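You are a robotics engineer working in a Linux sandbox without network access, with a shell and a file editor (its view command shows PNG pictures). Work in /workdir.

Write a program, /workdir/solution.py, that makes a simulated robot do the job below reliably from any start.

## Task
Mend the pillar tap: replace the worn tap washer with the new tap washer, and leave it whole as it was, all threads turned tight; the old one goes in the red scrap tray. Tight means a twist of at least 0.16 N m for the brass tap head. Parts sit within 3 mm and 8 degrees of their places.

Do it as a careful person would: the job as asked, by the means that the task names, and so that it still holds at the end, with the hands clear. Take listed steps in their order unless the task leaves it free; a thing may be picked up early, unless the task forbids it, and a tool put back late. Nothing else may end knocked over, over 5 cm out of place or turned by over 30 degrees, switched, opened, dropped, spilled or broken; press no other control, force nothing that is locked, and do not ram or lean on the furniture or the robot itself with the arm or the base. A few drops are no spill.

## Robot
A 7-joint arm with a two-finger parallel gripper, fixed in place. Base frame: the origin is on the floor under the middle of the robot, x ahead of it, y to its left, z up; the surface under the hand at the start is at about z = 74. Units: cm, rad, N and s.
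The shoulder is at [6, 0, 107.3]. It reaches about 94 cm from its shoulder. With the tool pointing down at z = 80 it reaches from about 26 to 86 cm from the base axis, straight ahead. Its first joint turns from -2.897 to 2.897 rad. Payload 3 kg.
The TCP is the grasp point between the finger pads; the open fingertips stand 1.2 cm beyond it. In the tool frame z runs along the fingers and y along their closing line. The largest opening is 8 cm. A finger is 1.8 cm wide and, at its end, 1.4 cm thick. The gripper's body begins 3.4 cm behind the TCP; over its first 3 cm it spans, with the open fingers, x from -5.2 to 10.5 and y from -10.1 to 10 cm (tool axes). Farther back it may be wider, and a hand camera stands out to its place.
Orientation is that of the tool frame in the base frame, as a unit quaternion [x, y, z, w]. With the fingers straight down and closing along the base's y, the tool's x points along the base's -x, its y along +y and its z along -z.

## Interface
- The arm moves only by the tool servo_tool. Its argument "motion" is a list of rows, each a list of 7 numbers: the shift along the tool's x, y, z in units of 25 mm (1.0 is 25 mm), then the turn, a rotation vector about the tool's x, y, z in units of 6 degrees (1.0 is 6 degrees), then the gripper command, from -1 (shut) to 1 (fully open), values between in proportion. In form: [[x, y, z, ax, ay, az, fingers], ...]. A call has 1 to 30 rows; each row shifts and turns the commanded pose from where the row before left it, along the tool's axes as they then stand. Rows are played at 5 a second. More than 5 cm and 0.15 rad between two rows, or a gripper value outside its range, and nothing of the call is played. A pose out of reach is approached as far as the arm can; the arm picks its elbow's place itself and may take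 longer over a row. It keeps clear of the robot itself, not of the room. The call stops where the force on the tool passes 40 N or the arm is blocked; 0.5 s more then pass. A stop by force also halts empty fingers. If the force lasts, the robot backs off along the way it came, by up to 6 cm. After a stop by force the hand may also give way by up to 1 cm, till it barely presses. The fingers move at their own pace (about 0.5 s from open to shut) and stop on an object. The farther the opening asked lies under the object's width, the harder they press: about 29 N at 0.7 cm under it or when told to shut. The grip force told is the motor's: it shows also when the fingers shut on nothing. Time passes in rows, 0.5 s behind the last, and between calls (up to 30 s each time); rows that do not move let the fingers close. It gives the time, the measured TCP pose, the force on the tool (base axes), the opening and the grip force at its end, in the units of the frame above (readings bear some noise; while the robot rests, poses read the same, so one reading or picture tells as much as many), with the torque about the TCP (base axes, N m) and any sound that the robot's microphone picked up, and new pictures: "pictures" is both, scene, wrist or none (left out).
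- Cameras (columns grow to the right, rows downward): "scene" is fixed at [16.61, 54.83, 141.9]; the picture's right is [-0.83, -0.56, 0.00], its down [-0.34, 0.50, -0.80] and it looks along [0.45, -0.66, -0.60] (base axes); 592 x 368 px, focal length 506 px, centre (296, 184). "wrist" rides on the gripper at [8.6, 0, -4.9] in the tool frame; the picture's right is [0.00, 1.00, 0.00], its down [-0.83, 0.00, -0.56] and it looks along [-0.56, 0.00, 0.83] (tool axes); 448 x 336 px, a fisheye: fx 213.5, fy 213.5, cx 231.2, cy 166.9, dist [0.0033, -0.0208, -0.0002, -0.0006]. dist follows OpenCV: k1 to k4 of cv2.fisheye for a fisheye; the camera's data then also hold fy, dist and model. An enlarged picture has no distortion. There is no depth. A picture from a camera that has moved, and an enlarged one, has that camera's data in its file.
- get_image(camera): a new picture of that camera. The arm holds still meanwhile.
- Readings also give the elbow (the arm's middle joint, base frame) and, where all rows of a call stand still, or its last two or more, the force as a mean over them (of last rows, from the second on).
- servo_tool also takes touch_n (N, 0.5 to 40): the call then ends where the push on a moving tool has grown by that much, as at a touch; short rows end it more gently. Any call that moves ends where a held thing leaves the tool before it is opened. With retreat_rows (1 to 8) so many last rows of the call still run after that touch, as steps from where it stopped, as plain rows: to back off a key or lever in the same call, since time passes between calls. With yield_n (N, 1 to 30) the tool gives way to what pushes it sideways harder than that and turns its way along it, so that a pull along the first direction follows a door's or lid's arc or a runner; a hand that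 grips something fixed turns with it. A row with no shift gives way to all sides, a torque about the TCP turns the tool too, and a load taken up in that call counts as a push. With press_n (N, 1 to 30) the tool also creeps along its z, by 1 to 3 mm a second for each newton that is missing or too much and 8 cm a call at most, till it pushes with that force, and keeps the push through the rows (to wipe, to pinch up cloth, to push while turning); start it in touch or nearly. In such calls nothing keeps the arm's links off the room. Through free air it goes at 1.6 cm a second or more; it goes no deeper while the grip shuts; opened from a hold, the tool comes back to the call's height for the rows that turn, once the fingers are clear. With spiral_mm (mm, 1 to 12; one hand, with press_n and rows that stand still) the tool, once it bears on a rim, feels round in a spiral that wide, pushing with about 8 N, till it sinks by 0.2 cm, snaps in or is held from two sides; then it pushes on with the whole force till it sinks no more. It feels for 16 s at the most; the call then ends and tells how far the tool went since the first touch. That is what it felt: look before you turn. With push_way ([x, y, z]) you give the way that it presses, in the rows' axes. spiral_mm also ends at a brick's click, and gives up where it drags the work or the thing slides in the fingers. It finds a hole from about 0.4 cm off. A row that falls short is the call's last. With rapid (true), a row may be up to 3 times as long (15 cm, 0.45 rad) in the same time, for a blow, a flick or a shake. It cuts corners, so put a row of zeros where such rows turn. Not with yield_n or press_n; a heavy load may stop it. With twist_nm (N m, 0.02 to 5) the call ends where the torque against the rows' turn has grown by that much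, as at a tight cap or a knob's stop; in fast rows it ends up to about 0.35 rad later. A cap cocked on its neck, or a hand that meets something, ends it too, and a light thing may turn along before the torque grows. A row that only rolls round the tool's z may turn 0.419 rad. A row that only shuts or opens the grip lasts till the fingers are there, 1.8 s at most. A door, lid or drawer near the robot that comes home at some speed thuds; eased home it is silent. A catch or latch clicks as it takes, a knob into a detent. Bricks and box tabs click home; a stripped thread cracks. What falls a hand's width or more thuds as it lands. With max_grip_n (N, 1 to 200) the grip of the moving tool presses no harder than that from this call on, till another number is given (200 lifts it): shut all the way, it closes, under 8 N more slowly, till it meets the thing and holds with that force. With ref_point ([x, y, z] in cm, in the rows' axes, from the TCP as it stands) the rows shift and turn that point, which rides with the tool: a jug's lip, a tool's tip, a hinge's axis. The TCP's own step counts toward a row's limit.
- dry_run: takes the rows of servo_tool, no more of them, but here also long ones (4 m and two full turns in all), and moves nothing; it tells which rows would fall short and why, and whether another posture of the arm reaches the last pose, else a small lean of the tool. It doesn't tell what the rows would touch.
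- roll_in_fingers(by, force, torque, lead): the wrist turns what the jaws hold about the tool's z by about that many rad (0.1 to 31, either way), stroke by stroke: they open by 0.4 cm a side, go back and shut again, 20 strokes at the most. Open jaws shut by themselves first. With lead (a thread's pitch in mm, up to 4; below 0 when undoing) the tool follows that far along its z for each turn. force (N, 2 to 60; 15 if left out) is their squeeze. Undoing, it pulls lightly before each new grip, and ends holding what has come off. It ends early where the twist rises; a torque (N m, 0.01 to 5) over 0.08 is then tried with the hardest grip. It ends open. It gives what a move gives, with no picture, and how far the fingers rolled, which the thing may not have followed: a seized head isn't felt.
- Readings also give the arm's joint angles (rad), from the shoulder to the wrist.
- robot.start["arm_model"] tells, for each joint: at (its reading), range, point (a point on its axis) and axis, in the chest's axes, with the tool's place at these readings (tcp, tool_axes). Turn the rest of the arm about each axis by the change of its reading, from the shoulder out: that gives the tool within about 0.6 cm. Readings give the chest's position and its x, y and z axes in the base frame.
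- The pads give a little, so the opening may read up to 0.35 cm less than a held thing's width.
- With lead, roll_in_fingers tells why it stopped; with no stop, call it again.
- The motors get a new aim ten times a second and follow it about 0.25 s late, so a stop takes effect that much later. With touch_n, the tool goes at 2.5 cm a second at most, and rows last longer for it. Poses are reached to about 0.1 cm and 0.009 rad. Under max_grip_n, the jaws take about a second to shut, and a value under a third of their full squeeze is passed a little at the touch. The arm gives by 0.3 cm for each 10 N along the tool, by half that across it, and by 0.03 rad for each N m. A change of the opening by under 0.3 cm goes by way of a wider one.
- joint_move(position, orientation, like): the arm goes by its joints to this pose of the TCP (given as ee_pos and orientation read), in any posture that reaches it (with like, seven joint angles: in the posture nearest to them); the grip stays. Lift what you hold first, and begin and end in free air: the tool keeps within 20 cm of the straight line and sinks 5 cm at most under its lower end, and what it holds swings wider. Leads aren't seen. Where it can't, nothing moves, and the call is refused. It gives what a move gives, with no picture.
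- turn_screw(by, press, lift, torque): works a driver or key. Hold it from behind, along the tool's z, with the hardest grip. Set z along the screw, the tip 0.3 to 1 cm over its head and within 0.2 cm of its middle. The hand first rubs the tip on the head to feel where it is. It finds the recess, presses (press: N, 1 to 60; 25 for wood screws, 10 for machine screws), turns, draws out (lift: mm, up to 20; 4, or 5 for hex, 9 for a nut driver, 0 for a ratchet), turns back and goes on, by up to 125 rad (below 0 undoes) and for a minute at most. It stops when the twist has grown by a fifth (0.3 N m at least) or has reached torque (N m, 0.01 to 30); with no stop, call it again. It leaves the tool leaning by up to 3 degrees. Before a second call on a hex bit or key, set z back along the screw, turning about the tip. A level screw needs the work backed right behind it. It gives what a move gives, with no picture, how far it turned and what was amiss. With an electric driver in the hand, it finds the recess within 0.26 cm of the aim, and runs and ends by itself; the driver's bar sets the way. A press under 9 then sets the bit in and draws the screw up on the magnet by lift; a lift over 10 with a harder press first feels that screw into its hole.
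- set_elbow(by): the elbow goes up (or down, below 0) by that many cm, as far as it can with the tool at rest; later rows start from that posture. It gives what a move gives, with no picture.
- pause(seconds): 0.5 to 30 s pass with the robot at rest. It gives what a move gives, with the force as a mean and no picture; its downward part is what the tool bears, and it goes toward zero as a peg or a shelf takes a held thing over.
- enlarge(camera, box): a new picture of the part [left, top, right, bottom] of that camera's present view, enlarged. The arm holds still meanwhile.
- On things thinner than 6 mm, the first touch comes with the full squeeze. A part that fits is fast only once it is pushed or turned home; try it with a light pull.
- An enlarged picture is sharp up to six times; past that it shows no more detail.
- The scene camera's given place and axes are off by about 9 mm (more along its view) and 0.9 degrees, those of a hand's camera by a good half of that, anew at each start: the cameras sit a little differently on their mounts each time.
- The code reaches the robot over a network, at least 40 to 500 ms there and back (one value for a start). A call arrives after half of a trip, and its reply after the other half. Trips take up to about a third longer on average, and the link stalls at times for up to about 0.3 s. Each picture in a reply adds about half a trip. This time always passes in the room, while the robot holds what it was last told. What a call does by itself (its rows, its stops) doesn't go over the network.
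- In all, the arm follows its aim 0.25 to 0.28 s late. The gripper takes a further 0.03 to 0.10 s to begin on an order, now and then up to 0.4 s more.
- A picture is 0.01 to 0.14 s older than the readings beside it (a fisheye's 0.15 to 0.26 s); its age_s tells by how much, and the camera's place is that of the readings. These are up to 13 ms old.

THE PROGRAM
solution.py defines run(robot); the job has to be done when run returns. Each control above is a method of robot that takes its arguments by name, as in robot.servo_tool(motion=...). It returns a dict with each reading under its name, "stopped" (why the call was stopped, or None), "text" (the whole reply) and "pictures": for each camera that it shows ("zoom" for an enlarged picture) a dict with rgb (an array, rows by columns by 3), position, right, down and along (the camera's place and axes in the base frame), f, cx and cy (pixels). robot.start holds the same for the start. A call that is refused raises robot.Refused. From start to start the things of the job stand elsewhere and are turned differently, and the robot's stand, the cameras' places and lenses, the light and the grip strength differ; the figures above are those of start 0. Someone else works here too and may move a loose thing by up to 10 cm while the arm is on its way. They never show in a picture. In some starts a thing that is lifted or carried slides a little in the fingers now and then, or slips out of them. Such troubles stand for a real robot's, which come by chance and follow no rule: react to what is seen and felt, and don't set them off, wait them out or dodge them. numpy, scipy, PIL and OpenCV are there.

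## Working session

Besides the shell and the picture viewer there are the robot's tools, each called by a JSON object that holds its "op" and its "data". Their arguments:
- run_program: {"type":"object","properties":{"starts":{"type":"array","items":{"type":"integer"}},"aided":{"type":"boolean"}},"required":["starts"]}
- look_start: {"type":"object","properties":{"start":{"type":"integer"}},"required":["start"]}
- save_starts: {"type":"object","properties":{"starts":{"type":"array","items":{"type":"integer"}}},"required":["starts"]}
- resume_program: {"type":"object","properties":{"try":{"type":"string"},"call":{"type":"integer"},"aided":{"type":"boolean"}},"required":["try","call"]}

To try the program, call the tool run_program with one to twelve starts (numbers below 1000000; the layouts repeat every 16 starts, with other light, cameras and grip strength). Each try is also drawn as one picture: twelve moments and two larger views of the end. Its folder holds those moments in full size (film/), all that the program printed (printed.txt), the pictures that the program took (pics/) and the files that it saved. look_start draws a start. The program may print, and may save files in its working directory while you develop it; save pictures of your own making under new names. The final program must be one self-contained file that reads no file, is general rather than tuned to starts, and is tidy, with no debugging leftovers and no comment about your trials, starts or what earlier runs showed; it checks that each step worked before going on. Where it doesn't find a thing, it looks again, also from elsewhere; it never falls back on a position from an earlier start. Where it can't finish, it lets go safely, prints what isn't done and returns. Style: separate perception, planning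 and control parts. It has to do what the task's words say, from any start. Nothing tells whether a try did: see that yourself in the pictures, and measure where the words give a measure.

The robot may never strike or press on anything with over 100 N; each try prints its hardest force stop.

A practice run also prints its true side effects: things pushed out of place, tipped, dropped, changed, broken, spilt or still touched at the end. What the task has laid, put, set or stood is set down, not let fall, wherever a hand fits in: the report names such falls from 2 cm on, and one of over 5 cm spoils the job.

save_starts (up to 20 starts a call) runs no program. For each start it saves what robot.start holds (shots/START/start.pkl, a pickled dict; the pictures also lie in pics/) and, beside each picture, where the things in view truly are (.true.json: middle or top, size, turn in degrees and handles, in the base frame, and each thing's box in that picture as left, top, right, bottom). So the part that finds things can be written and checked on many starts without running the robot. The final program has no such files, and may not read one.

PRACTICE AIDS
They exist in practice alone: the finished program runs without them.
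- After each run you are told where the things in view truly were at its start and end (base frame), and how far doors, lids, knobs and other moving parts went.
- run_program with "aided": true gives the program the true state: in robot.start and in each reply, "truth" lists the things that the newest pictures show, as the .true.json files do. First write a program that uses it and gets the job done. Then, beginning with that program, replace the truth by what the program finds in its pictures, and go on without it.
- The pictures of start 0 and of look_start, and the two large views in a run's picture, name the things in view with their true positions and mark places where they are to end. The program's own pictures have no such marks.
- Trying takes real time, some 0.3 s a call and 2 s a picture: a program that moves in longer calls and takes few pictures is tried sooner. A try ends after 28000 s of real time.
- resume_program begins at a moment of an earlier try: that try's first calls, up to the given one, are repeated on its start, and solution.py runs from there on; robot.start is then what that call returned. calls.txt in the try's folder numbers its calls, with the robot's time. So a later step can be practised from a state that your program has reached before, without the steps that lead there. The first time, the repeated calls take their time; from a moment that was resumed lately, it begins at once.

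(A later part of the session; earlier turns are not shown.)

```bash
cd /workdir && cat dev/src/1_geometry.py dev/src/2_*.py
```

```text
"""Mends the pillar tap.

Handle off, head out, worn washer into the scrap tray, new washer in, head screwed
tight, handle on. The file has five parts: geometry, perception, planning, control
and the job. Units are cm, rad, N and N m; places are in the base frame.
"""
import itertools
from dataclasses import dataclass

import cv2
import numpy as np
from scipy.optimize import least_squares
from scipy.spatial.transform import Rotation

# ======================================================================== geometry

DEG = np.pi / 180
UP = np.array([0.0, 0.0, 1.0])
FINGERS_DOWN = np.diag([-1.0, 1.0, -1.0])
WRIST_RANGE = (-105 * DEG, 195 * DEG)   # the tool's yaw, from the line of the arm


def rotation(vector):
    return Rotation.from_rotvec(vector).as_matrix()


def heading(angle):
    return np.array([np.cos(angle), np.sin(angle), 0.0])


def bearing(vector):
    return np.arctan2(vector[1], vector[0])


def wrapped(angle, period=2 * np.pi):
    return (angle + period / 2) % period - period / 2


def at_height(point, z):
    return np.array([point[0], point[1], z])


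def gap(a, b):
    """Level distance between points."""
    return np.linalg.norm((np.asarray(a) - b)[..., :2], axis=-1)


def ring(radius, z=0.0, corners=24):
    angles = np.arange(corners) * 2 * np.pi / corners
    return np.c_[radius * np.cos(angles), radius * np.sin(angles), np.full(corners, z)]


def lathe(*profile, corners=24):
    """The corners of a convex solid turned round z, from (radius, height) pairs."""
    return np.vstack([ring(radius, z, corners) for radius, z in profile])


def lattice(*ranges):
    return np.stack(np.meshgrid(*ranges, indexing="ij"), -1).reshape(-1, len(ranges))


def best_first(options):
    """The options of some (score, option) pairs."""
    return [option for _, option in sorted(options, key=lambda pair: -pair[0])]


class Pose:
    """A frame: its position, and its axes as columns."""

    def __init__(self, position, axes=np.eye(3)):
        self.position = np.array(position, float)
        self.axes = np.array(axes, float)

    def __matmul__(self, other):
        return Pose(self.place(other.position), self.axes @ other.axes)

    def place(self, points):
        return np.asarray(points) @ self.axes.T + self.position

    def local(self, points):
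        return (np.asarray(points) - self.position) @ self.axes

    def inverse(self):
        return Pose(-self.position @ self.axes, self.axes.T)

    def shifted(self, by):
        return Pose(self.position + by, self.axes)

    def lifted_to(self, z):
        return Pose(at_height(self.position, z), self.axes)

    def turned(self, vector, about=None):
        about = self.position if about is None else about
        turn = rotation(vector)
        return Pose(about + turn @ (self.position - about), turn @ self.axes)

    @property
    def z(self):
        return self.position[2]

    @property
    def yaw(self):
        return bearing(self.axes[:, 0])

    @property
    def tilt(self):
        return np.arccos(np.clip(self.axes[2, 2], -1, 1))


def standing(position, yaw=0.0):
    return Pose(position, rotation(yaw * UP))


def tool_pose(position, yaw, pitch=0.0, roll=0.0):
    """Fingers down, the camera looking along yaw; a positive pitch raises the camera."""
    return Pose(position, Rotation.from_euler("ZYX", [yaw, pitch, roll]).as_matrix() @ FINGERS_DOWN)


def tool_angles(pose):
    """Yaw, pitch and roll of a tool pose, the yaw counted the way the wrist turns."""
    yaw, pitch, roll = Rotation.from_matrix(pose.axes @ FINGERS_DOWN).as_euler("ZYX")
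    middle = bearing(pose.position) + np.mean(WRIST_RANGE)
    return np.array([middle + wrapped(yaw - middle), pitch, roll])


def between(start, goal, pace, turn):
    """Tool poses from start (left out) to goal, at most pace and turn apart."""
    first, last = tool_angles(start), tool_angles(goal)
    shift = goal.position - start.position
    count = int(max(1, np.ceil(np.linalg.norm(shift) / pace), np.ceil(np.linalg.norm(last - first) / turn)))
    return [tool_pose(start.position + share * shift, *(first + share * (last - first)))
            for share in np.arange(1, count + 1) / count]


def alike(one, other):
    """Whether two poses are nearly the same."""
    probes = 3 * np.eye(3)
    return np.abs(one.place(probes) - other.place(probes)).max() < 0.25


def solid(box):
    """The corners of a box that is given by its low and its high corner."""
    return lattice(*np.transpose(box))


@dataclass(frozen=True, eq=False)
class Rod:
    """A round piece of a part that the pads can pinch from any side."""
    points: np.ndarray   # places for the pads on its axis
    width: float


@dataclass(frozen=True, eq=False)
class Part:
    """A part of the tap. Its frame is at its foot, with z up its axis and y across its proper grip."""
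    name: str
    pieces: tuple        # convex pieces, by their corners
    looks: dict          # colour: the pieces that show in it
    height: float
    seat: float          # height of its foot over the table, in the whole tap
    grip_height: float
    grip_width: float
    squeeze: float
    rods: tuple
    symmetry: float      # the turn after which it is the same again
    fallen: tuple        # the tilts at which it can lie, the usual one first
    steady: float        # let go at less than this tilt, it comes to stand upright
    balance: float       # height of its centre of mass
    sole: tuple = ()     # pieces of another colour, which hide the rest from below
    upended: dict = None  # its looks when upside down, if they differ

    @property
    def points(self):
        return np.vstack(self.pieces)

    @property
    def skin(self):
        """Its corners, and points between them."""
        return np.vstack([piece + share * (np.roll(piece, len(piece) // 2, axis=0) - piece)
                          for piece in self.pieces for share in (0, 0.15, 0.3, 0.5)])

    @property
    def middle(self):
        return 0.5 * self.height * UP

    @property
    def size(self):
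        return np.linalg.norm(self.points - self.middle, axis=1).max()

    def showing(self, colour, pose):
        return (self.upended if self.upended and pose.tilt > np.pi / 2 else self.looks)[colour]

    def heights(self, pose):
        return pose.place(self.points)[:, 2]


def washer(name, colour):
    rubber = lathe((1.11, 0), (1.11, 0.3))
    metal = (lathe((1.155, 0.3), (1.155, 0.6)), lathe((0.41, 0.6), (0.41, 3.28), (0.29, 3.4)))
    return Part(name, (rubber, *metal), {colour: metal}, height=3.4, seat=7.2,
                grip_height=3.3, grip_width=0.8, squeeze=20, rods=(Rod(np.outer([2.0, 2.4, 2.8], UP), 0.8),),
                symmetry=15 * DEG, fallen=(105 * DEG,), steady=32 * DEG, balance=1.0, sole=(rubber,))


def tap_head():
    pieces = (lathe((1.2, 0), (1.2, 0.7)), lathe((1.89, 0.7), (1.89, 1.1)),
              lathe((1.74, 1.1), (1.74, 2.72), corners=6), lathe((1.09, 2.72), (1.09, 4.03), (0.81, 4.35)),
              lathe((0.42, 4.35), (0.42, 6.08), (0.3, 6.2)))
    gland = Rod(np.outer([3.75, 4.05, 4.35, 4.65], UP), 2.15)
    return Part("tap head", pieces, {"brass": pieces}, height=6.2, seat=8.0,
                grip_height=3.15, grip_width=2.98, squeeze=60, rods=(gland,),
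                symmetry=60 * DEG, fallen=(103 * DEG, 45 * DEG), steady=20 * DEG, balance=2.2)


def cross_handle():
    def cross(hub, radius, level, reach):
        arm = lathe((radius - 0.11, -reach), (radius, 0.12 - reach), (radius, reach - 0.12), (radius - 0.11, reach),
                    corners=12)[:, [2, 0, 1]]
        return (lathe(*hub), *(standing(level * UP, yaw * DEG).place(arm) for yaw in (45, 135)))

    # Whichever half of the chrome faces down mirrors the table, so less of it shows than there is.
    crown, cap = [(0.97, 1.69), (0.76, 1.9)], (lathe((CAP_RADIUS, 1.85), (CAP_RADIUS, 1.92)),)
    looks = {"chrome": cross([(0.97, 0.9), *crown], 0.35, 1.33, 2.72), "blue": cap}
    upended = {"chrome": cross([(0.85, 0), (0.97, 0.15), (0.97, 0.6)], 0.35, 0.87, 2.72), "blue": cap}
    arms = tuple(Rod(np.outer([2.1, 2.45, 2.8], heading(yaw * DEG)) + ARM_LEVEL * UP, 0.9)
                 for yaw in (45, 135, 225, 315))
    return Part("handle", cross([(0.97, 0), *crown], 0.45, ARM_LEVEL, 2.8), looks, height=1.9, seat=13.2,
                grip_height=1.6, grip_width=2.98, squeeze=22, rods=arms,
                symmetry=90 * DEG, fallen=(180 * DEG,), steady=80 * DEG, balance=1.0, upended=upended)


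CAP_RADIUS, ARM_LEVEL = 0.68, 1.1
WORN = washer("worn washer", "verdigris")
NEW = washer("new washer", "brass")
HEAD = tap_head()
HANDLE = cross_handle()

TABLE_GUESS = 74.0                       # only until the tap has been measured
CAP_TOP = HANDLE.seat + HANDLE.height    # heights over the table
RIM_TOP = 8.9
BOARD_TOP = 1.8
TRAY_FLOOR = 0.4
BOARD_ALONG, BOARD_ACROSS = (-5.5, 9.5), 4.5   # the tap's board, from its axis, along the spout
TAP_BODY = (lathe((2.4, BOARD_TOP), (2.4, 2.3), (1.5, 3.0)), lathe((1.5, 3.0), (2.1, 4.5), (2.1, RIM_TOP)),
            lattice([2.0, 5.0, 9.3], [-0.9, 0.9], [6.0, 9.7]))
TRAY_SIZE = np.array([10.0, 8.0, 1.8])
THREAD_PITCH = 0.18

# The hand's body, rear block, camera and wrist, as boxes in the tool's frame.
HAND = np.array([[[-3.2, -10.2, -11.0], [3.2, 10.2, -3.4]], [[-5.2, -3.0, -11.0], [-3.2, 3.0, -4.4]],
                 [[3.2, -2.3, -11.0], [8.6, 2.3, -4.3]], [[8.6, -2.3, -11.0], [10.7, 2.3, -5.8]],
                 [[-5.5, -5.5, -16.0], [5.5, 5.5, -11.0]], [[-8.0, -8.0, -28.0], [8.0, 8.0, -16.0]]])


def finger_boxes(widest, narrowest=None):
    """The fingers at one opening, or the room that they sweep between two."""
    inner, outer = (widest if narrowest is None else narrowest) / 2, widest / 2
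    boxes = np.array([[[-0.9, inner, -1.2], [0.9, outer + 1.4, 1.2]], [[-1.1, inner, -3.4], [1.1, outer + 2.6, -1.2]]])
    return np.vstack([boxes, np.sort(boxes * [1, -1, 1], axis=1)])


# ====================================================================== perception

# Colours are told by log(red / green) and log(blue / green), taken from those of the
# table, which removes the brightness and the camera's colour cast.
COLOURS = {
    "table": lambda r, b: np.hypot(r, b) < 0.045,
    "brass": lambda r, b: (b < -0.2) & (r > 0.05) & (r < -1.1 * b),
    "verdigris": lambda r, b: (r < -0.1) & (b < 0.04) | (r < 0.1) & (abs(b + 0.12) < 0.06),
    "wood": lambda r, b: (r > 0.2) & (r < 0.46) & (b > -0.17) & (b < 0.05),
    "red": lambda r, b: (r > 0.48) & (b > -0.2),
    "blue": lambda r, b: (b - r > 0.33) & (b > 0.2),
    "chrome": lambda r, b: (r + b > 0.09) & (r < 0.2) & (b > 0),
}


def hues(rgb):
    logs = np.log(cv2.GaussianBlur(np.asarray(rgb, np.float32), (0, 0), 0.8) + 3)
    return logs[..., [0, 2]] - logs[..., [1]]


def table_hue(rgb):
    """The greenest of the hues that cover much of a picture."""
    hue = hues(rgb)[np.asarray(rgb)[..., 1] > 35]
    counts, edges, _ = np.histogram2d(*hue.T, bins=50, range=[[-0.6, 0.4]] * 2)
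    counts = cv2.boxFilter(counts, -1, (3, 3), normalize=False)
    peaks = (counts == cv2.dilate(counts, np.ones((5, 5)))) & (counts >= min(counts.max(), 0.04 * len(hue)))
    peak = min((edges[index] + 0.01 for index in np.argwhere(peaks)), key=sum)
    return np.median(hue[np.linalg.norm(hue - peak, axis=1) < 0.04], axis=0)


class Camera:
    """A lens at a pose; the frame's axes are the picture's right, its down and the view."""

    def __init__(self, picture, pose):
        self.pose = pose
        self.focal = picture["f"]
        self.centre = np.array([picture["cx"], picture["cy"]])
        self.fisheye = picture.get("dist")

    def bent(self, angle):
        return angle * (1 + sum(k * angle ** (2 * i + 2) for i, k in enumerate(self.fisheye)))

    def project(self, points):
        local = self.pose.local(points)
        if self.fisheye is None:
            return self.centre + self.focal * local[..., :2] / np.maximum(local[..., 2:], 1e-3)
        off = np.maximum(np.linalg.norm(local[..., :2], axis=-1, keepdims=True), 1e-9)
        angle = np.minimum(np.arctan2(off, local[..., 2:]), 1.5)
        return self.centre + self.focal * self.bent(angle) * local[..., :2] / off

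    def rays(self, pixels):
        flat = (np.asarray(pixels, float) - self.centre) / self.focal
        off = np.maximum(np.linalg.norm(flat, axis=-1, keepdims=True), 1e-9)
        if self.fisheye is None:
            angle = np.arctan(off)
        else:
            angles = np.linspace(0, 1.5, 300)
            angle = np.interp(off, self.bent(angles), angles)
        return np.concatenate([flat / off * np.sin(angle), np.cos(angle)], -1) @ self.pose.axes.T

    def on_level(self, pixels, z):
        rays = self.rays(pixels)
        return self.pose.position + rays * (z - self.pose.z) / np.minimum(rays[..., 2:], -0.02)

    def scale(self, point):
        """Pixels for each cm at a point."""
        return self.focal / np.linalg.norm(point - self.pose.position, axis=-1)


def told_pose(picture):
    return Pose(picture["position"], np.array([picture["right"], picture["down"], picture["along"]]).T)


class View(Camera):
    """A picture with its camera."""

    def __init__(self, picture, table, mount):
        self.told = told_pose(picture)
        super().__init__(picture, self.told @ mount)
        self.hue = hues(picture["rgb"]) - table
        self.lit = np.asarray(picture["rgb"]).max(axis=2) > 22
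        self.shade = np.log(cv2.GaussianBlur(np.asarray(picture["rgb"], np.float32).mean(2), (0, 0), 1.0) + 20)
        self.glare = np.asarray(picture["rgb"])[..., :2].min(axis=2) > 205
        self.hand = np.zeros_like(self.lit)

    def mark_hand(self, tool, opening):
        palm = [lattice([-3.2, 3.2], [side, side + 2], [-3.4, -6.0]) for side in range(-10, 10, 2)]
        self.hand = self.draw([*palm, *map(solid, finger_boxes(opening))], tool)

    def heeded(self, blind):
        """The pixels that show neither the hand nor these pieces."""
        return ~grown(self.hand | self.draw(blind, Pose([0, 0, 0])), 2)

    def remount(self, mount):
        self.pose = self.told @ mount

    def mask(self, colour):
        red, blue = np.moveaxis(self.hue, -1, 0)
        mask = COLOURS[colour](red, blue) & self.lit
        return mask | self.glare & (blue < -0.07) if colour == "brass" else mask     # glare bleaches brass

    def marked(self, mask, points, outside=False):
        """For each point, whether a mask of this picture is set there."""
        column, row = np.round(self.project(points)).astype(int).T
        height, width = mask.shape
        inside = (column >= 0) & (column < width) & (row >= 0) & (row < height)
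        return np.where(inside, mask[row.clip(0, height - 1), column.clip(0, width - 1)], outside)

    def shows(self, colour, points):
        return self.marked(self.mask(colour), points)

    def blobs(self, colour, least=4):
        """Middle and area in pixels of each patch of a colour."""
        _, _, stats, middles = cv2.connectedComponentsWithStats(self.mask(colour).astype(np.uint8))
< truncated lines 376-423 >
... + CAP_TOP * UP))
    return best_first(guesses)


def find_cap(views):
    """The blue cap, where two views agree on it and show the brass head under it."""
    found = []
    for pair in itertools.combinations(views, 2):
        for blobs in itertools.product(*(view.blobs("blue", 8) for view in pair)):
            cap, miss = crossing(pair, [pixel for pixel, _ in blobs])
            head = cap + ring(1.2, HEAD.seat + 1.5 - CAP_TOP)
            if miss < 1.5 and all(0.4 < area / view.scale(cap) ** 2 < 2.4 and view.shows("brass", head).mean() > 0.25
                                  for view, (_, area) in zip(pair, blobs)):
                found.append(cap)
    if not found:
        return None
    return max(found, key=lambda cap: sum(np.linalg.norm(cap - other) < 2 for other in found))


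def cap_pixel(view, cap):
    """Where a close view shows the middle of the cap, or None if it doesn't show all of it."""
    contours, _ = cv2.findContours(view.mask("blue").astype(np.uint8), cv2.RETR_EXTERNAL, cv2.CHAIN_APPROX_NONE)
    for contour in sorted(contours, key=len, reverse=True):
        if len(contour) < 40:
            break
        rim = view.on_level(contour[:, 0], cap[2])[:, :2]
        middle = np.linalg.lstsq(np.c_[2 * rim, np.ones(len(rim))], (rim ** 2).sum(1), rcond=None)[0][:2]
        radii = np.linalg.norm(rim - middle, axis=1)
        if abs(radii.mean() - CAP_RADIUS) < 0.22 and radii.std() < 0.035:
            return view.project(at_height(middle, cap[2]))
    return None


def calibrate(sightings, cap):
    """The hand camera's mount, the cap's place and the misfit in cm, from (view, cap pixel) pairs."""
    def mount(x):
        return Pose(x[:3], rotation(x[3:6]))

    def misses(x):
        seen = [(view.told @ mount(x)).local(x[6:]) for view, _ in sightings]
        return np.concatenate([point[:2] - point[2] * (pixel - view.centre) / view.focal
                               for point, (view, pixel) in zip(seen, sightings)])

    best = least_squares(lambda x: np.r_[misses(x) / 0.02, x[:3] / 0.6, x[3:6] / 0.01, (x[6:] - cap) / 1.5],
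                         np.r_[np.zeros(6), cap], x_scale=[1, 1, 1, 0.05, 0.05, 0.05, 1, 1, 1]).x
    return mount(best), best[6:], np.abs(misses(best)).max()


def find_spout(views, foot):
    """The way that the spout points, which is the way that the board reaches from the tap."""
    board = lattice(np.arange(BOARD_ALONG[0] + 0.3, BOARD_ALONG[1], 0.6),
                    np.arange(0.3 - BOARD_ACROSS, BOARD_ACROSS, 0.6), [BOARD_TOP])
    angles = np.arange(0, 360, 2) * DEG
    points = np.vstack([standing(foot, angle).place(board) for angle in angles])
    votes = sum(view.shows("wood", points).astype(int) - view.shows("table", points) for view in views)
    return angles[votes.reshape(len(angles), -1).sum(1).argmax()]


def find_tray(view, table):
    """The scrap tray's pose on the table, or None if the view doesn't show all of it."""
    contours, _ = cv2.findContours(view.mask("red").astype(np.uint8), cv2.RETR_EXTERNAL, cv2.CHAIN_APPROX_NONE)
    for contour in sorted(contours, key=len, reverse=True)[:4]:
        rim = view.on_level(contour[:, 0], table + 0.8 * TRAY_SIZE[2])[:, :2]
        middle, sides, angle = cv2.minAreaRect(rim.astype(np.float32))
        if np.abs(sorted(sides, reverse=True) - TRAY_SIZE[:2]).max() < 1.3:
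            return standing(at_height(middle, table), (angle + 90 * (sides[0] < sides[1])) * DEG)
    return None


def bare_table(views, points):
    """For each point on the table, whether any view shows it bare."""
    return np.any([view.shows("table", points) for view in views], axis=0)


# ---- the parts

FAIR_MATCH, GOOD_MATCH = 0.68, 0.8
FREE = np.array([0.6, 0.6, 0.6, 0.2, 0.2, 0.3])
COARSE, FINE = (0.4, 0.1, 0.03), (0.08, 0.03)    # the misses, in cm, past which an edge point counts less


class Outlines:
    """What some views show of a part near a place, to which its pose is fitted."""

    def __init__(self, part, views, near, reach, colours=None, blind=()):
        self.part = part
        self.masks, self.edges = [], []
        for view in views:
            heeded = view.heeded(blind)
            sight = np.zeros(view.lit.shape, np.uint8)
            cv2.circle(sight, view.project(near).round().astype(int).tolist(), int(reach * view.scale(near)), 1, -1)
            inner = (sight > 0) & ~grown(~heeded, 2)
            inner[:2] = inner[-2:] = inner[:, :2] = inner[:, -2:] = False
            for colour in colours or part.looks:
                mask = cv2.morphologyEx(view.mask(colour).astype(np.uint8), cv2.MORPH_CLOSE, np.ones((5, 5)))
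                mask = cv2.morphologyEx(mask, cv2.MORPH_OPEN, np.ones((3, 3)))
                contours, _ = cv2.findContours(mask, cv2.RETR_LIST, cv2.CHAIN_APPROX_NONE)
                edge = np.vstack([np.zeros((0, 2), int)] + [c[:, 0] for c in contours if len(c) > 30])
                edge = edge[inner[edge[:, 1], edge[:, 0]]]
                self.masks.append((view, colour, (mask > 0) & heeded, heeded))
                if len(edge):
                    self.edges.append((view, colour, edge[::1 + len(edge) // 200].astype(float)))

    def soles(self, view, pose):
        """The pieces that hide the part's colour from this view."""
        return self.part.sole if pose.local(view.pose.position)[2] < 0 else ()

    def draw(self, view, colour, pose):
        return view.draw(self.part.showing(colour, pose), pose) & ~view.draw(self.soles(view, pose), pose)

    def misses(self, pose):
        """How far each edge point lies outside the part's outline, in cm."""
        misses = [np.zeros(0)]
        for view, colour, edge in self.edges:
            outside = view.outside(self.part.showing(colour, pose), pose, edge)
            hidden = -view.outside(self.soles(view, pose), pose, edge)
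            misses.append(np.maximum(outside, hidden) / view.scale(pose.position))
        return np.concatenate(misses)

    def fit(self, seed, leeway, frame=np.eye(3), softness=COARSE):
        """The best pose near seed; leeway is the doubt about its shift and turn along the frame's axes."""
        middle = seed.place(self.part.middle)

        def pose(x):
            return seed.turned(frame @ (x * leeway)[3:], middle).shifted(frame @ (x * leeway)[:3])

        x = np.zeros(6)
        for soft in softness:
            def costs(x):
                misses = self.misses(pose(x))
                return np.r_[np.sign(misses) * np.sqrt(np.log1p((misses / soft) ** 2)), x]
            x = least_squares(costs, x, max_nfev=15, xtol=1e-3, ftol=1e-3).x
        return pose(x)

    def scan(self, seed):
        """Slides the part level from a seed to where it covers its colours best; the score and that pose."""
        steps = np.arange(-55, 56) * 0.125
        shifts = lattice(steps, steps, [0]).reshape(len(steps), len(steps), 3)
        scores = np.where(gap(shifts, 0) < 3.0, 0.0, -np.inf)
        for view, colour, mask, heeded in self.masks:
            if colour != "blue":
                pixels = view.project(seed.place(self.part.middle) + shifts).astype(np.float32)
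                seen, drawn = (cv2.remap(image.astype(np.float32), pixels, None, cv2.INTER_NEAREST)
                               for image in ((mask - 0.5) * heeded, self.draw(view, colour, seed)))
                pattern = 2 * drawn - grown(drawn > 0, 3)
                pattern /= max(1, np.abs(pattern).sum())
                scores += cv2.filter2D(seen, -1, pattern, borderType=cv2.BORDER_CONSTANT)
        return scores.max(), seed.shifted(shifts.reshape(-1, 3)[scores.argmax()])

    def match(self, pose):
        """How well the part at this pose overlaps its colours in the worst view, from 0 to 1."""
        return min(self.overlap(pose, *seen) for seen in self.masks)

    def overlap(self, pose, view, colour, mask, heeded):
        drawn = self.draw(view, colour, pose) & heeded
        common = (drawn & mask).sum()
        eye = pose.local(view.pose.position)
        cap_shows = "blue" in self.part.looks and eye[2] > 0.3 * np.linalg.norm(eye)
        if colour == "blue" and not cap_shows:
            return 1 - common / max(1, drawn.sum())
        if colour != "blue" and cap_shows:      # the cap vouches for it, whatever grey lies behind
            return np.sqrt(common / max(1, drawn.sum()))
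        either = (drawn | mask & grown(drawn, 0.5 * view.scale(pose.position))).sum()
        sole = view.draw(self.soles(view, pose), pose) & heeded
        if sole.any():                          # it counts half, as any colour but the table's will do
            common, either = common + (sole & ~view.mask("table")).sum() / 2, either + sole.sum() / 2
        return common / max(1, either)


def likely_places(part, view, z, allowed, blind):
    """Allowed places on a level where the part's colour gathers, the likeliest first."""
    mask = view.mask(next(iter(part.looks))) & view.heeded(blind)
    mask = cv2.morphologyEx(mask.astype(np.uint8), cv2.MORPH_OPEN, np.ones((2, 2)))
    places = view.on_level(np.argwhere(mask)[:, ::-1], z)
    places = places[allowed(places)]
    found = []
    while len(places) and len(found) < 8:
        some = places[::1 + len(places) // 300]
        areas = (gap(some[:, None], places) < part.size) @ view.scale(places) ** -2.0
        if areas.max() < 1.5:
            break
        found.append(places[gap(places, some[areas.argmax()]) < part.size + 1].mean(0))
        places = places[gap(places, found[-1]) > part.size + 1]
    return found


def small_things(view, z, blind):
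    """Places on a level at which something no larger than a part stands out from the table."""
    mask = ~view.mask("table") & view.lit & view.heeded(blind)
    mask = cv2.morphologyEx(mask.astype(np.uint8), cv2.MORPH_OPEN, np.ones((3, 3)))
    _, _, stats, middles = cv2.connectedComponentsWithStats(mask)
    places = view.on_level(middles[1:], z)
    scales = view.scale(places)
    return places[(stats[1:, 4] > 1.8 * scales ** 2) & (stats[1:, 2:4].max(1) < 8.5 * scales)]


def resting_poses(part, place):
    """The part over a place, upright and fallen, in all its turns."""
    for tilt in (0, *part.fallen):
        for yaw in np.arange(0, (part.symmetry if abs(np.sin(tilt)) < 0.1 else 2 * np.pi) - 0.01, 15 * DEG):
            axes = rotation(yaw * UP) @ rotation([0, tilt, 0])
            pose = Pose(place - axes @ part.middle, axes)
            yield pose.shifted((place[2] - part.heights(pose).min()) * UP)


def best_fit(outlines, seed):
    """The match and the pose of the better of a fine and a coarse fit."""
    stem_up = outlines.part.sole and seed.tilt < 15 * DEG       # a stem's tip tells little of a tilt
    leeway = FREE * [1, 1, 1, 0.03, 0.03, 1] if stem_up else FREE
    poses = [outlines.fit(seed, leeway, softness=softness) for softness in (FINE, COARSE)]
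    return max(((outlines.match(pose), pose) for pose in poses), key=lambda pair: pair[0])


def track_pose(part, views, expected, blind):
    """The part's pose near the one that is expected, or None."""
    match, pose = best_fit(Outlines(part, views, expected.place(part.middle), part.size + 0.7, blind=blind), expected)
    return pose if match > GOOD_MATCH else None


def search_pose(part, views, places, blind):
    """The pose of a part that rests near one of these places in any way, or None."""
    outlines = Outlines(part, views, places[0] + UP, part.size + 4, blind=blind)
    seeds = best_first([outlines.scan(seed) for place in places for seed in resting_poses(part, place)])
    upright = [seed for seed in seeds[4:] if seed.tilt < DEG]     # in the tap, these are half hidden and score low
    fits = [best_fit(Outlines(part, views, seed.place(part.middle), part.size + 0.7, blind=blind), seed)
            for seed in seeds[:4] + upright[:2]]
    rests = np.array([0, *part.fallen])
    fits = [(match, pose) for match, pose in fits
            if match > (FAIR_MATCH if abs(pose.tilt - rests).min() < 25 * DEG else GOOD_MATCH)]
    return best_first(fits)[0] if fits else None


def handle_under(views, cap):
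    """The pose of the upright handle under a cap, turned so that its arms lie along the chrome's streaks."""
    foot = cap - HANDLE.height * UP
    along, across = np.linspace(1.3, 2.5, 13), np.linspace(-0.7, 0.7, 29)
    patch = lattice(along, across, [ARM_LEVEL])
    yaws = np.arange(0, 90) * DEG
    points = np.array([[standing(foot, yaw + arm * DEG).place(patch) for arm in (45, 135, 225, 315)] for yaw in yaws])
    streaks = np.zeros(len(yaws))
    for view in views:
        pixels = view.project(points).reshape(-1, len(patch), 2).astype(np.float32)
        shades = cv2.remap(view.shade, pixels, None, cv2.INTER_LINEAR, borderMode=cv2.BORDER_REPLICATE)
        steps = np.diff(shades.reshape(len(yaws), 4, len(along), len(across))).clip(-0.1, 0.1)
        streaks += np.abs(steps.mean(2)).sum((1, 2))
    return standing(foot, yaws[streaks.argmax()])


def upright_handle(views, place):
    """The pose of the handle where close views agree on its cap, level over a place; or None."""
    pixels = [cap_pixel(view, place + HANDLE.height * UP) for view in views]
    if any(pixel is None for pixel in pixels):
        return None
    cap, miss = crossing(views, pixels)
    return handle_under(views, cap) if miss < 0.1 and abs(cap[2] - HANDLE.height - place[2]) < 2.2 else None


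def measure_pose(part, views, places, expected, blind):
    """The pose of a part near these places, by the quickest means that tells it; or None."""
    return (part is HANDLE and upright_handle(views, places[0])
            or expected and track_pose(part, views, expected, blind)
            or search_pose(part, views, places, blind))


def estimate_grip(part, view, tool, grip):
    """The pose of a held part in the tool's frame. It can only slide and swing between the pads."""
    expected = tool @ grip
    colour = list(part.looks)[-1]
    outlines = Outlines(part, [view], expected.place(part.middle), part.size + 2, [colour])
    sliding, swinging = np.array([[0.002, 0.002, 0.5, 1e-4, 1e-4, 1e-4], [0.05, 0.01, 0.5, 1e-3, 0.2, 1e-3]])
    seeds = [expected.shifted(-drop * UP) for drop in np.arange(-1.2, 2.6, 0.6)]
    slid = max((outlines.fit(seed, sliding, softness=FINE) for seed in seeds), key=outlines.match)
    if outlines.match(slid) < 0.85 and colour != "blue":      # the cap is too small to show a swing
        seeds = [slid.turned(swing * tool.axes[:, 1], tool.position) for swing in np.arange(-90, 91, 15) * DEG]
        swung = max((outlines.fit(seed, swinging, tool.axes) for seed in seeds), key=outlines.match)
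        swing = Rotation.from_matrix(swung.axes @ slid.axes.T).magnitude()
        if swing > 5 * DEG and outlines.match(swung) > max(GOOD_MATCH, outlines.match(slid) + 0.08):
            return tool.inverse() @ swung
    return tool.inverse() @ slid if outlines.match(slid) > max(FAIR_MATCH, outlines.match(expected) + 0.05) else grip
```

```bash
cd /workdir && sed -n 110,172p dev/src/2_perception.py; cat dev/src/3_planning.py
```

```text
    def shows(self, colour, points):
        return self.marked(self.mask(colour), points)

    def blobs(self, colour, least=4):
        """Middle and area in pixels of each patch of a colour."""
        _, _, stats, middles = cv2.connectedComponentsWithStats(self.mask(colour).astype(np.uint8))
        return [(middle, area) for middle, area in zip(middles[1:], stats[1:, 4]) if area >= least]

    def hulls(self, pieces, pose):
        pixels = (self.project(pose.place(piece)) for piece in pieces)
        return [points[cv2.convexHull(points.astype(np.float32), returnPoints=False)[:, 0]] for points in pixels]

    def outside(self, pieces, pose, pixels):
        """How many pixels each of these lies outside the pieces' outline."""
        distances = [np.full(len(pixels), np.inf)]
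        for hull in self.hulls(pieces, pose):
            sides = np.roll(hull, -1, axis=0) - hull
            normals = sides[:, ::-1] * [1, -1] / np.maximum(np.hypot(*sides.T), 1e-9)[:, None]
            distances.append((pixels @ normals.T - (hull * normals).sum(1)).max(1))
        return np.min(distances, axis=0)

    def draw(self, pieces, pose):
        canvas = np.zeros(self.lit.shape, np.uint8)
        for hull in self.hulls(pieces, pose):
            cv2.fillConvexPoly(canvas, np.round(16 * hull.clip(-1e4, 1e4)).astype(np.int32), 1, shift=4)
        return canvas > 0


def grown(mask, pixels):
    return cv2.distanceTransform((~mask).astype(np.uint8), cv2.DIST_L2, 3) <= pixels


def crossing(views, pixels):
    """The point nearest to one ray of each view, and the farthest that a ray passes it."""
    rays = [view.rays(pixel) for view, pixel in zip(views, pixels)]
    across = [np.eye(3) - np.outer(ray, ray) for ray in rays]
    point = np.linalg.lstsq(sum(across), sum(a @ v.pose.position for a, v in zip(across, views)), rcond=None)[0]
    return point, max(np.linalg.norm(a @ (point - v.pose.position)) for a, v in zip(across, views))


# ---- the tap

def guess_tap(views):
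    """Places for the blue cap, the likeliest first: brass over a board that lies on the table."""
    guesses = []
    for view in views:
        for pixel, area in view.blobs("brass"):
            head = view.on_level(pixel, TABLE_GUESS + HEAD.seat + 2)
            foot = at_height(head, TABLE_GUESS)
            score = (min(1.0, area / view.scale(head) ** 2 / 5)
                     * view.shows("wood", foot + ring(3.3, BOARD_TOP)).mean()
                     * view.shows("table", foot + ring(7.5)).mean())
            if score > 0.01 and 20 < gap(foot, 0) < 100:
                guesses.append((score, foot + CAP_TOP * UP))
    return best_first(guesses)


def find_cap(views):
    """The blue cap, where two views agree on it and show the brass head under it."""
    found = []
    for pair in itertools.combinations(views, 2):
        for blobs in itertools.product(*(view.blobs("blue", 8) for view in pair)):


# ======================================================================== planning

REACH = (33.0, 83.0)     # from the base's axis, at the table
SHOULDER = np.array([6.0, 0.0, 107.3])
ARM_LENGTH, WRIST_OFFSET, HAND_LENGTH = 71.7, 8.8, 20.7
LOOK_HEIGHT = 13.0       # of the tool over the table
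HIGH = 32.0              # clear of the leaflets
PITCHES = np.array([-34, -25, -15, 0, 15, 30, 40, 50]) * DEG    # as far as the hand can lean at the table

# These show the cap from all sides and in all parts of the picture; they close in as its place gets surer.
STATIONS = [(0, 0, 14, 80, 0, 0), (3, 5, 10, 40, 0, 0), (-3, 0, 8, 0, 18, 0), (0, 0, 7, 0, -20, 0),
            (0, 0, 5, 0, 0, 20), (0, 0, 5, -40, 0, -20), (0, 0, 3, -80, 0, 0), (0, 0, 2, 0, 0, 0),
            (0, 0, 3, 80, 0, 0), (0, 0, 3, 160, 0, 0)]


def open_width(width):
    return min(8.0, width + 1.4)


def box_distance(boxes, points):
    if not len(points):
        return np.inf
    outside = np.maximum(np.maximum(boxes[:, :1] - points, points - boxes[:, 1:]), 0)
    return np.sqrt((outside ** 2).sum(2).min())


def lowest_corner(boxes, tool):
    up = tool.axes[2]
    return tool.z + np.minimum(boxes[:, 0] * up, boxes[:, 1] * up).sum(1).min()


def within_reach(point, spare=0.5):
    """The nearest place on the same level that the tool gets to with the fingers down."""
    point = at_height(point * max(1, REACH[0] / gap(point, 0)), point[2])
    rise = point[2] + HAND_LENGTH - SHOULDER[2]
    limit = WRIST_OFFSET + np.sqrt(ARM_LENGTH ** 2 - rise ** 2) - spare
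    return at_height(SHOULDER + (point - SHOULDER) * min(1, limit / gap(point, SHOULDER)), point[2])


def raised(tool, z, spare=0.5):
    """The tool at a greater height, drawn in if it would be out of reach there."""
    return Pose(within_reach(at_height(tool.position, z), spare), tool.axes) if z > tool.z else tool


def wrist_allows(tool):
    way = bearing(tool.position)
    return WRIST_RANGE[0] <= tool_angles(tool)[0] - way <= WRIST_RANGE[1] and tool.axes[:, 2] @ heading(way) < 0.45


def survey_poses(point, table):
    """High poses from which the hand's camera sees the table round a point."""
    way = bearing(point)
    return [tool_pose(within_reach(at_height(point - back * heading(way), table + HIGH), 6), way + turn * DEG)
            for back, turn in ((16, 0), (3, -80), (3, 80))]


def calibration_pose(cap, ahead, left, up, yaw, pitch, roll):
    """The tool's pose at one of the stations round the cap, drawn in if the arm would have to stretch for it."""
    yaw = bearing(cap) + yaw * DEG
    tool = tool_pose(standing(cap, yaw).place([ahead, left, up]), yaw, pitch * DEG, roll * DEG)
    under_wrist = tool.place([0, 0, -HAND_LENGTH]) - HAND_LENGTH * UP
    return tool.shifted(within_reach(under_wrist, 2.0) - under_wrist)


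def screwed(pose, angle):
    """A pose on the tap's axis, carried along the thread; a positive angle undoes."""
    return pose.turned(angle * UP).shifted(THREAD_PITCH * angle / (2 * np.pi) * UP)


def nearest_turn(part, pose, yaw):
    """The same pose of an upright part, with the one of its like turns that is nearest to a yaw."""
    return pose @ standing([0, 0, 0], part.symmetry * np.round(wrapped(yaw - pose.yaw) / part.symmetry))


def askew(part, pose, home):
    return abs(wrapped(pose.yaw - home.yaw, part.symmetry)) > 6.5 * DEG


def tool_at(part, pose):
    """The tool at a part's proper grip, its yaw being the part's."""
    return pose @ tool_pose(part.grip_height * UP, 0)


def best_pitch(part, grip):
    """How far from steady a held part can be put on a table (under 1: it stands), and the tool's pitch for that."""
    options = [(9.0, 0.0)]
    for pitch in np.arange(-50, 81, 2.5) * DEG:
        tool = tool_pose([0, 0, 0], 0, pitch)
        held = tool @ grip
        ground = part.heights(held).min()
        if lowest_corner(HAND, tool) > ground + 0.5 and lowest_corner(finger_boxes(2.0), tool) > ground - 0.2:
            fault = held.tilt / part.steady if held.tilt < part.steady else 2 + abs(held.tilt - part.fallen[0])
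            options.append((fault, pitch))
    return min(options)


@dataclass
class Grasp:
    tool: Pose
    opening: float
    width: float = None      # at which the fingers should stop; None where the part turns as they shut


def proper_grasp(part, pose):
    return Grasp(tool_at(part, pose), open_width(part.grip_width), part.grip_width)


class Bench:
    """What stands where on the table, and the room that this leaves the hand."""

    def __init__(self, tap, views):
        self.tap = tap                    # at the table under its axis, x along the spout
        self.table = tap.z
        self.tray = None
        self.parts = {part: standing(tap.position + part.seat * UP) for part in (WORN, HEAD, HANDLE)}
        for view in views:
            self.tray = find_tray(view, self.table) or self.tray
        self.spares = [at_height(place, self.table) for view in views
                       for place in likely_places(NEW, view, self.table + 1, self.near_tap, self.screens(NEW))
                       if view.shows("table", place - UP + ring(3.0)).mean() > 0.6]
        if self.spares:
            self.parts[NEW] = standing(max(self.spares, key=lambda place: (gap(self.spares, place) < 2).sum()))
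        self.map_clutter(views)

    def map_clutter(self, views):
        """Takes whatever else covers the table to rise steeply behind its near edge, as a leaflet does."""
        cells = np.array([self.tap.position + ring(radius, corners=240) for radius in np.arange(1.0, 55.0)])
        flat = cells.reshape(-1, 3)
        known = self.over_board(flat, 1.5) | self.over_tray(flat, 2.0)
        if NEW in self.parts:
            known |= gap(flat, self.parts[NEW].position) < 3
        self.covered = ~(bare_table(views, flat) | known).reshape(cells.shape[:2])
        depth = np.zeros(self.covered.shape)
        for index in range(1, len(depth)):
            depth[index] = (depth[index - 1] + 1) * self.covered[index]
        self.clutter = (cells + np.minimum(1.9 * depth - 1, 27)[..., None] * UP)[self.covered]

    def near_tap(self, points):
        return gap(points, self.tap.position) < 35

    def is_open(self, points):
        """For each point, whether no stranger stood there at first."""
        rings, spokes = self.covered.shape
        offset = (points - self.tap.position).T
        radius = np.hypot(*offset[:2]).round().astype(int)
        spoke = np.round(bearing(offset) * spokes / (2 * np.pi)).astype(int) % spokes
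        fringed = cv2.dilate(self.covered.astype(np.uint8), np.ones((3, 3))) > 0
        free = ~fringed[np.clip(radius - 1, 0, rings - 1), spoke] & (radius < rings)
        return np.any([free] + [gap(points, spare) < 2.5 for spare in self.spares], axis=0)

    def over_board(self, points, margin=0.0):
        along, across, _ = self.tap.local(points).T
        lengthwise = (along > BOARD_ALONG[0] - margin) & (along < BOARD_ALONG[1] + margin)
        return lengthwise & (abs(across) < BOARD_ACROSS + margin)

    def over_tray(self, points, margin=0.0):
        if self.tray is None:
            return np.zeros(np.shape(points)[:-1], bool)
        return (np.abs(self.tray.local(points))[..., :2] < TRAY_SIZE[:2] / 2 + margin).all(-1)

    def in_tap(self, point):
        return gap(point, self.tap.position) < 3 and point[2] > self.table + 6.5

    def on_tap(self, part, pose):
        return self.in_tap(pose.place(part.middle))

    def grounds(self, part, point):
        """The places at or under a point on which a part may rest."""
        if self.in_tap(point):
            return [self.tap.position + (part.seat + rise) * UP for rise in (0, 0.8, 1.7)]
        heights = [TRAY_FLOOR if self.over_tray(point) else 0] + [BOARD_TOP] * int(self.over_board(point, 2.0))
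        return [at_height(point, self.table + height) for height in heights]

    def screens(self, part, point=None):
        """Convex pieces that may hide a part or be taken for it. In the tap, the wall mirrors the washers."""
        if point is not None and self.in_tap(point):
            fixed = [lathe((1.45, WORN.seat), (1.45, RIM_TOP))] if part.sole else []
            others = [other for other, pose in self.parts.items() if not self.on_tap(other, pose)]
        else:
            fixed, others = TAP_BODY, self.parts
        return [self.tap.place(piece) for piece in fixed] + [
            self.parts[other].place(piece) for other in others if other is not part for piece in other.pieces]

    def suspects(self, part, view):
        """Places at which a view may show a part: by its colour, or else as a small thing on the open table."""
        screens = self.screens(part)
        places = likely_places(part, view, self.table + 1.2, self.is_open, screens)
        screens.append(self.tap.place(lattice(BOARD_ALONG, [-BOARD_ACROSS, BOARD_ACROSS], [0, BOARD_TOP])))
        if self.tray is not None:
            screens.append(self.tray.place(lattice([-0.5, 0.5], [-0.5, 0.5], [0, 1]) * TRAY_SIZE))
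        others = small_things(view, self.table + 1.0, screens)
        places += list(others[self.is_open(others)])
        return [place for place in places if gap(place, within_reach(place)) < 12]

    def obstacles(self, without=None):
        column = lathe(*[(2.1, z) for z in np.linspace(BOARD_TOP, RIM_TOP, 8)], corners=12)
        spout = lattice(np.arange(3.0, 9.5), [-0.9, 0, 0.9], [6.0, 7.5, 8.7])
        bend = lattice(np.arange(5.0, 9.5), [-0.6, 0.6], [9.7])
        board = lattice(np.arange(BOARD_ALONG[0], BOARD_ALONG[1] + 0.1), np.arange(-BOARD_ACROSS, BOARD_ACROSS + 0.1),
                        [BOARD_TOP])
        points = [self.clutter, self.tap.place(np.vstack([column, spout, bend, board]))]
        points += [pose.place(part.points) for part, pose in self.parts.items() if part is not without]
        if self.tray is not None:
            top = lattice(np.linspace(-0.5, 0.5, 21), np.linspace(-0.5, 0.5, 17), [0.5, 1.0])
            points.append(self.tray.place(top[np.abs(top[:, :2]).max(1) > 0.49] * TRAY_SIZE))
        return np.vstack(points)

    def room(self, tool, boxes, obstacles):
        """The least distance from some boxes that ride with the tool to the table and the obstacles."""
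        near = obstacles[gap(obstacles, tool.position) < 26]
        return min(box_distance(boxes, tool.local(near)), lowest_corner(boxes, tool) - self.table)

    def ease(self, tool, opening, obstacles):
        """How freely the hand comes down to a pose; None where it doesn't fit."""
        way_in = [tool.shifted(rise * UP) for rise in (0, 2, 5, 9)]
        if not wrist_allows(tool) or lowest_corner(HAND, tool) < self.table + 0.25:
            return None
        near = obstacles[gap(obstacles, tool.position) < 30]
        points = np.vstack([pose.local(near) for pose in way_in])
        body, fingers = box_distance(HAND, points), box_distance(finger_boxes(opening), points)
        if body < 0.3 or fingers < 0.1:
            return None
        yaw, pitch, _ = tool_angles(tool)
        turn = yaw - bearing(tool.position)     # a leaning hand is easiest across the line of the arm
        strain = 0.15 * abs(turn - 20 * DEG) + abs(pitch) * (0.5 + abs(turn - 90 * DEG))
        return min(body, 3.0) + 2 * min(fingers, 1.0) - strain

    def route(self, start, goal, opening, load=None):
        """Up, across and down, with the hand and its load (points in the tool's frame) clear of all."""
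        boxes = np.vstack([HAND, finger_boxes(opening)])
        if load is not None:
            boxes = np.vstack([boxes, [[load.min(0), load.max(0)]]])
        obstacles = self.obstacles()
        z = max(start.z, goal.z)
        while z < self.table + HIGH:
            across = between(raised(start, z), raised(goal, z), 2.0, 0.2)
            at_ends = min(self.room(raised(end, z), boxes, obstacles) for end in (start, goal))
            if min(self.room(pose, boxes, obstacles) for pose in across) > np.clip(at_ends - 0.3, 0.5, 1.5):
                break
            z += 1.5
        return [raised(start, z), raised(goal, z), goal]

    def viewpoints(self, point):
        """Two poses with room for the hand that show a point from different sides, nothing in between."""
        obstacles = self.obstacles()
        screens = obstacles[(gap(obstacles, point) < 15) & (obstacles[:, 2] > point[2] + 1.5)]
        boxes = np.vstack([HAND, finger_boxes(8.0, 0.0)])
        options = []
        for turn in np.arange(-90, 181, 30) * DEG:
            yaw = bearing(point) + turn
            z = max(self.table + LOOK_HEIGHT, point[2] + 4.5)
            tool = tool_pose(within_reach(at_height(point - 2 * heading(yaw), z), 2.0), yaw)
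            while tool.z < self.table + HIGH and self.room(tool, boxes, obstacles) < 1.2:
                tool = raised(tool, tool.z + 2, 2.0)
            sight = point + np.linspace(0.1, 0.9, 12)[:, None] * (tool.place([8.6, 0, -4.9]) - point)
            view = np.linalg.norm(screens[:, None] - sight, axis=2).min(initial=3.5)
            options.append((view - 0.1 * tool.z - 0.2 * abs(turn - 20 * DEG), turn, tool))
        pairs = [pair for pair in itertools.combinations(options, 2) if 80 * DEG < pair[1][1] - pair[0][1] < 160 * DEG]
        return [tool for _, _, tool in max(pairs, key=lambda pair: pair[0][0] + pair[1][0])]

    def free_spots(self, near):
        """Places to put a part down, the best first: close by, in easy reach and well away from everything else."""
        obstacles = self.obstacles()
        spots = self.tap.position + lattice(np.arange(-36, 37, 2.0), np.arange(-36, 37, 2.0), [0])
        spots = spots[(gap(spots, 0) > REACH[0] + 4) & (gap(spots, 0) < REACH[1] - 5)]
        space = np.array([gap(obstacles, spot).min() for spot in spots])
        costs = gap(spots, near) + 5 * np.maximum(11 - space, 0) + 0.7 * np.maximum(abs(gap(spots, 0) - 55) - 8, 0)
        return spots[np.argsort(costs)][space[np.argsort(costs)] > 5]

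    def grasps(self, part, pose, goal=None):
        """The proper grips of an upright part, the best first. The wrist must also suit the part's goal."""
        obstacles = self.obstacles(part)
        options = []
        for spin in np.arange(0, 2 * np.pi - 0.01, part.symmetry):
            turn = standing([0, 0, 0], spin)
            grasp = proper_grasp(part, pose @ turn)
            ease = self.ease(grasp.tool, grasp.opening, obstacles) if pose.tilt < 15 * DEG else None
            if ease is not None and (goal is None or wrist_allows(tool_at(part, goal @ turn))):
                options.append((ease, grasp))
        return best_first(options)

    def over_ground(self, tool, skin):
        """The tool, raised till the fingertips clear what a part lies on."""
        ground = max(self.table, skin[:, 2].min())
        return tool.shifted(max(0, ground + 0.15 - lowest_corner(finger_boxes(0.0), tool)) * UP)

    def pinches(self, part, pose):
        """Other grips, for a part that has fallen or stands in a corner; first those that let it be stood up."""
        obstacles = self.obstacles(part)
        skin = pose.place(part.skin)
        options = []
        for rod in part.rods:
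            points = pose.place(rod.points)
            along = points[-1] - points[0]
            step = np.pi if gap(along, 0) > 0.3 * np.linalg.norm(along) else 30 * DEG
            opening = open_width(rod.width)
            boxes = np.vstack([HAND, finger_boxes(opening, rod.width + 0.4)])
            for point, turn, pitch in itertools.product(points, np.arange(0, 2 * np.pi - 0.01, step), PITCHES):
                tool = self.over_ground(tool_pose(point, bearing(along) + turn, pitch), skin)
                ease = self.ease(tool, opening, obstacles) if box_distance(boxes, tool.local(skin)) > 0.12 else None
                if ease is not None:
                    fault, _ = best_pitch(part, tool.inverse() @ pose)
                    score = ease - 5 * min(fault, 2) - 0.3 * gap(point, points[0])
                    options.append((score, Grasp(tool, opening, rod.width)))
        return best_first(options)

    def grabs(self, part, pose):
        """Grips round the middle of a part from any side, which only serve to get it out of a corner."""
        obstacles = self.obstacles(part)
        skin = pose.place(part.skin)
        options = []
        for yaw, pitch in itertools.product(np.arange(0, 360, 15) * DEG, PITCHES):
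            tool = self.over_ground(tool_pose(pose.place(part.balance * UP), yaw, pitch), skin)
            ahead, across, _ = standing(tool.position, yaw).local(skin).T
            passed = across[abs(ahead) < 1.3 + 3 * abs(np.sin(pitch))]
            tool = tool.shifted((passed.min() + passed.max()) / 2 * heading(yaw + np.pi / 2))
            opening = open_width(np.ptp(passed))
            ease = self.ease(tool, opening, obstacles) if box_distance(HAND, tool.local(skin)) > 0.3 else None
            if ease is not None:
                options.append((ease - 0.5 * opening, Grasp(tool, opening)))
        return best_first(options)

    def set_downs(self, part, grip, width, spot, pitch=None):
        """Tool poses that stand a held part on a spot, or put it there at a given pitch; the best first.

        A part that can't be stood from this grip is laid across the line of the arm, where the next grip can.
        """
        obstacles = self.obstacles()
        fault, pitch = best_pitch(part, grip) if pitch is None else (0, pitch)
        options = []
        for turn in (np.arange(-90, 181, 15) if fault < 1 else np.array([75, 90, 105])) * DEG:
            tool = tool_pose(spot, bearing(spot) + turn, pitch)
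            held = tool @ grip
            tool = tool.shifted(at_height(spot - held.place(part.middle), spot[2] - part.heights(held).min()))
            ease = self.ease(tool, open_width(width), obstacles)
            if ease is not None:
                options.append((ease, tool))
        return best_first(options)
```

```bash
cd /workdir && cat dev/src/4_control.py
```

```text
# ========================================================================= control

class Mishap(Exception):
    """Something went wrong that another try may put right."""
    weight = 1


class Unseen(Mishap):
    """A whole search has found nothing, which is seldom worth repeating."""
    weight = 9


class Arm:
    """Moves the hand by rows of servo_tool, and keeps track of the pose that it was told."""
    STRAIGHT = 0.47          # the elbow joint's angle in the stretched arm

    def __init__(self, robot):
        self.robot = robot
        self.reading = robot.start
        self.aim = self.pose
        self.fingers = 1.0
        self.holding = 0.0       # the width of what is held

    @property
    def pose(self):
        return Pose(self.reading["ee_pos"], Rotation.from_quat(self.reading["orientation"]).as_matrix())

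    @property
    def width(self):
        return self.reading["width"]

    def rows(self, poses):
        rows = []
        for before, after in zip([self.aim] + poses, poses):
            step = before.inverse() @ after
            turn = Rotation.from_matrix(step.axes).as_rotvec()
            rows.append(np.r_[step.position / 2.5, turn / (6 * DEG), self.fingers].tolist())
        return rows

    def play(self, poses, **options):
        """One call. Returns why it was stopped, if it was."""
        self.reading = self.robot.servo_tool(motion=self.rows(poses), **options)
        stop = self.reading["stopped"] or ""
        elsewhere = stop or "press_n" in options or "out of reach" in self.reading["text"]
        self.aim = self.pose if elsewhere else poses[-1]
        self.check_hold()
        return stop

    def rest(self, seconds=0.5):
        self.reading = self.robot.pause(seconds=seconds)
        self.check_hold()

    def check_hold(self):
        if not self.holding:
            return
        if self.width < 0.3 or "left the tool" in (self.reading["stopped"] or ""):
            self.holding = 0.0
            raise Mishap("the part slipped out of the fingers")
        if abs(self.width - self.holding) > 0.25:
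            self.holding = self.width
            raise Mishap("the part slid in the fingers")

    def move(self, goal, pace=4.0, turn=0.13, **guards):
        """Goes to a pose. Returns False where one of the guards (touch_n, twist_nm) ended the move."""
        for _ in range(8):
            poses = between(self.aim, goal, pace, turn)
            stop = self.play(poses[:30], **guards)
            if not stop and len(poses) <= 30:
                return True
            if stop and "left the tool" not in stop:
                if guards:
                    return False
                break
        raise Mishap(f"the arm was held up ({stop or 'out of reach'})")

    def mind_elbow(self):
        """Puts right an elbow that has gone past straight or swung far out. Returns whether it had to."""
        joints = list(self.reading["joint angles"])
        if joints[3] < self.STRAIGHT - 0.05:
            joints[3] = self.STRAIGHT + 1.0
            self.robot.joint_move(position=self.reading["ee_pos"], orientation=self.reading["orientation"], like=joints)
        elif abs(joints[2]) < 0.9 or self.pose.tilt < 170 * DEG:     # a leaning hand may need the elbow out
            return False
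        self.reading = self.robot.set_elbow(by=40)
        self.aim = self.pose
        self.check_hold()
        return True

    def reaches(self, route):
        poses = [pose for start, goal in zip([self.aim] + route, route) for pose in between(start, goal, 30, 1.0)]
        return "short" not in self.robot.dry_run(motion=self.rows(poses))["text"]

    def comes_down_to(self, tool):
        return self.reaches([tool.shifted(8 * UP), tool])

    def settle(self, goal):
        """Creeps to a pose in free air, and takes up what the joints' friction leaves over."""
        self.move(goal, pace=0.5)
        for _ in range(3):
            miss = goal.position - self.pose.position
            twist = Rotation.from_matrix(goal.axes @ self.pose.axes.T).as_rotvec()
            if np.linalg.norm(miss) < 0.07 and np.linalg.norm(twist) < 0.012:
                break
            self.aim = goal.shifted(-0.6 * miss).turned(-0.6 * twist)
            self.move(goal)

    def press(self, force, seconds=5, **options):
        """Pushes along the fingers, giving way to the side."""
        self.play([self.aim] * int(5 * seconds), press_n=force, **(options or {"yield_n": 1}))

    def open(self, width):
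        self.fingers = float(np.clip(width / 4 - 1, -1, 1))
        self.holding = 0.0
        self.play([self.aim])

    def close(self, squeeze):
        self.fingers = -1.0
        self.play([self.aim] * 3, max_grip_n=squeeze)
        self.holding = self.width if self.width > 0.3 else 0.0


class Eyes:
    """Takes pictures and hands them out as views."""

    def __init__(self, robot, arm):
        self.robot, self.arm = robot, arm
        self.lens = robot.start["pictures"]["wrist"]
        self.on_tool = arm.pose.inverse() @ told_pose(self.lens)
        self.hues = {name: table_hue(picture["rgb"]) for name, picture in robot.start["pictures"].items()}
        self.mounts = {name: Pose([0, 0, 0]) for name in self.hues}

    def view(self, picture, camera):
        view = View(picture, self.hues[camera], self.mounts[camera])
        if camera == "wrist":
            view.mark_hand(self.arm.pose, self.arm.width)
        return view

    def overview(self, camera="wrist"):
        return self.view(self.robot.get_image(camera=camera)["pictures"][camera], camera)

    def close_up(self, point, radius):
        self.arm.rest()
        camera = Camera(self.lens, self.arm.pose @ self.on_tool @ self.mounts["wrist"])
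        size = np.array(np.shape(self.lens["rgb"])[1::-1]) - 1
        half = np.clip(radius * camera.scale(point), 37, size[1] / 2 - 1)
        middle = np.clip(camera.project(point), half, size - half)
        box = np.r_[middle - half, middle + half].round().astype(int).tolist()
        return self.view(self.robot.enlarge(camera="wrist", box=box)["pictures"]["zoom"], "wrist")
```

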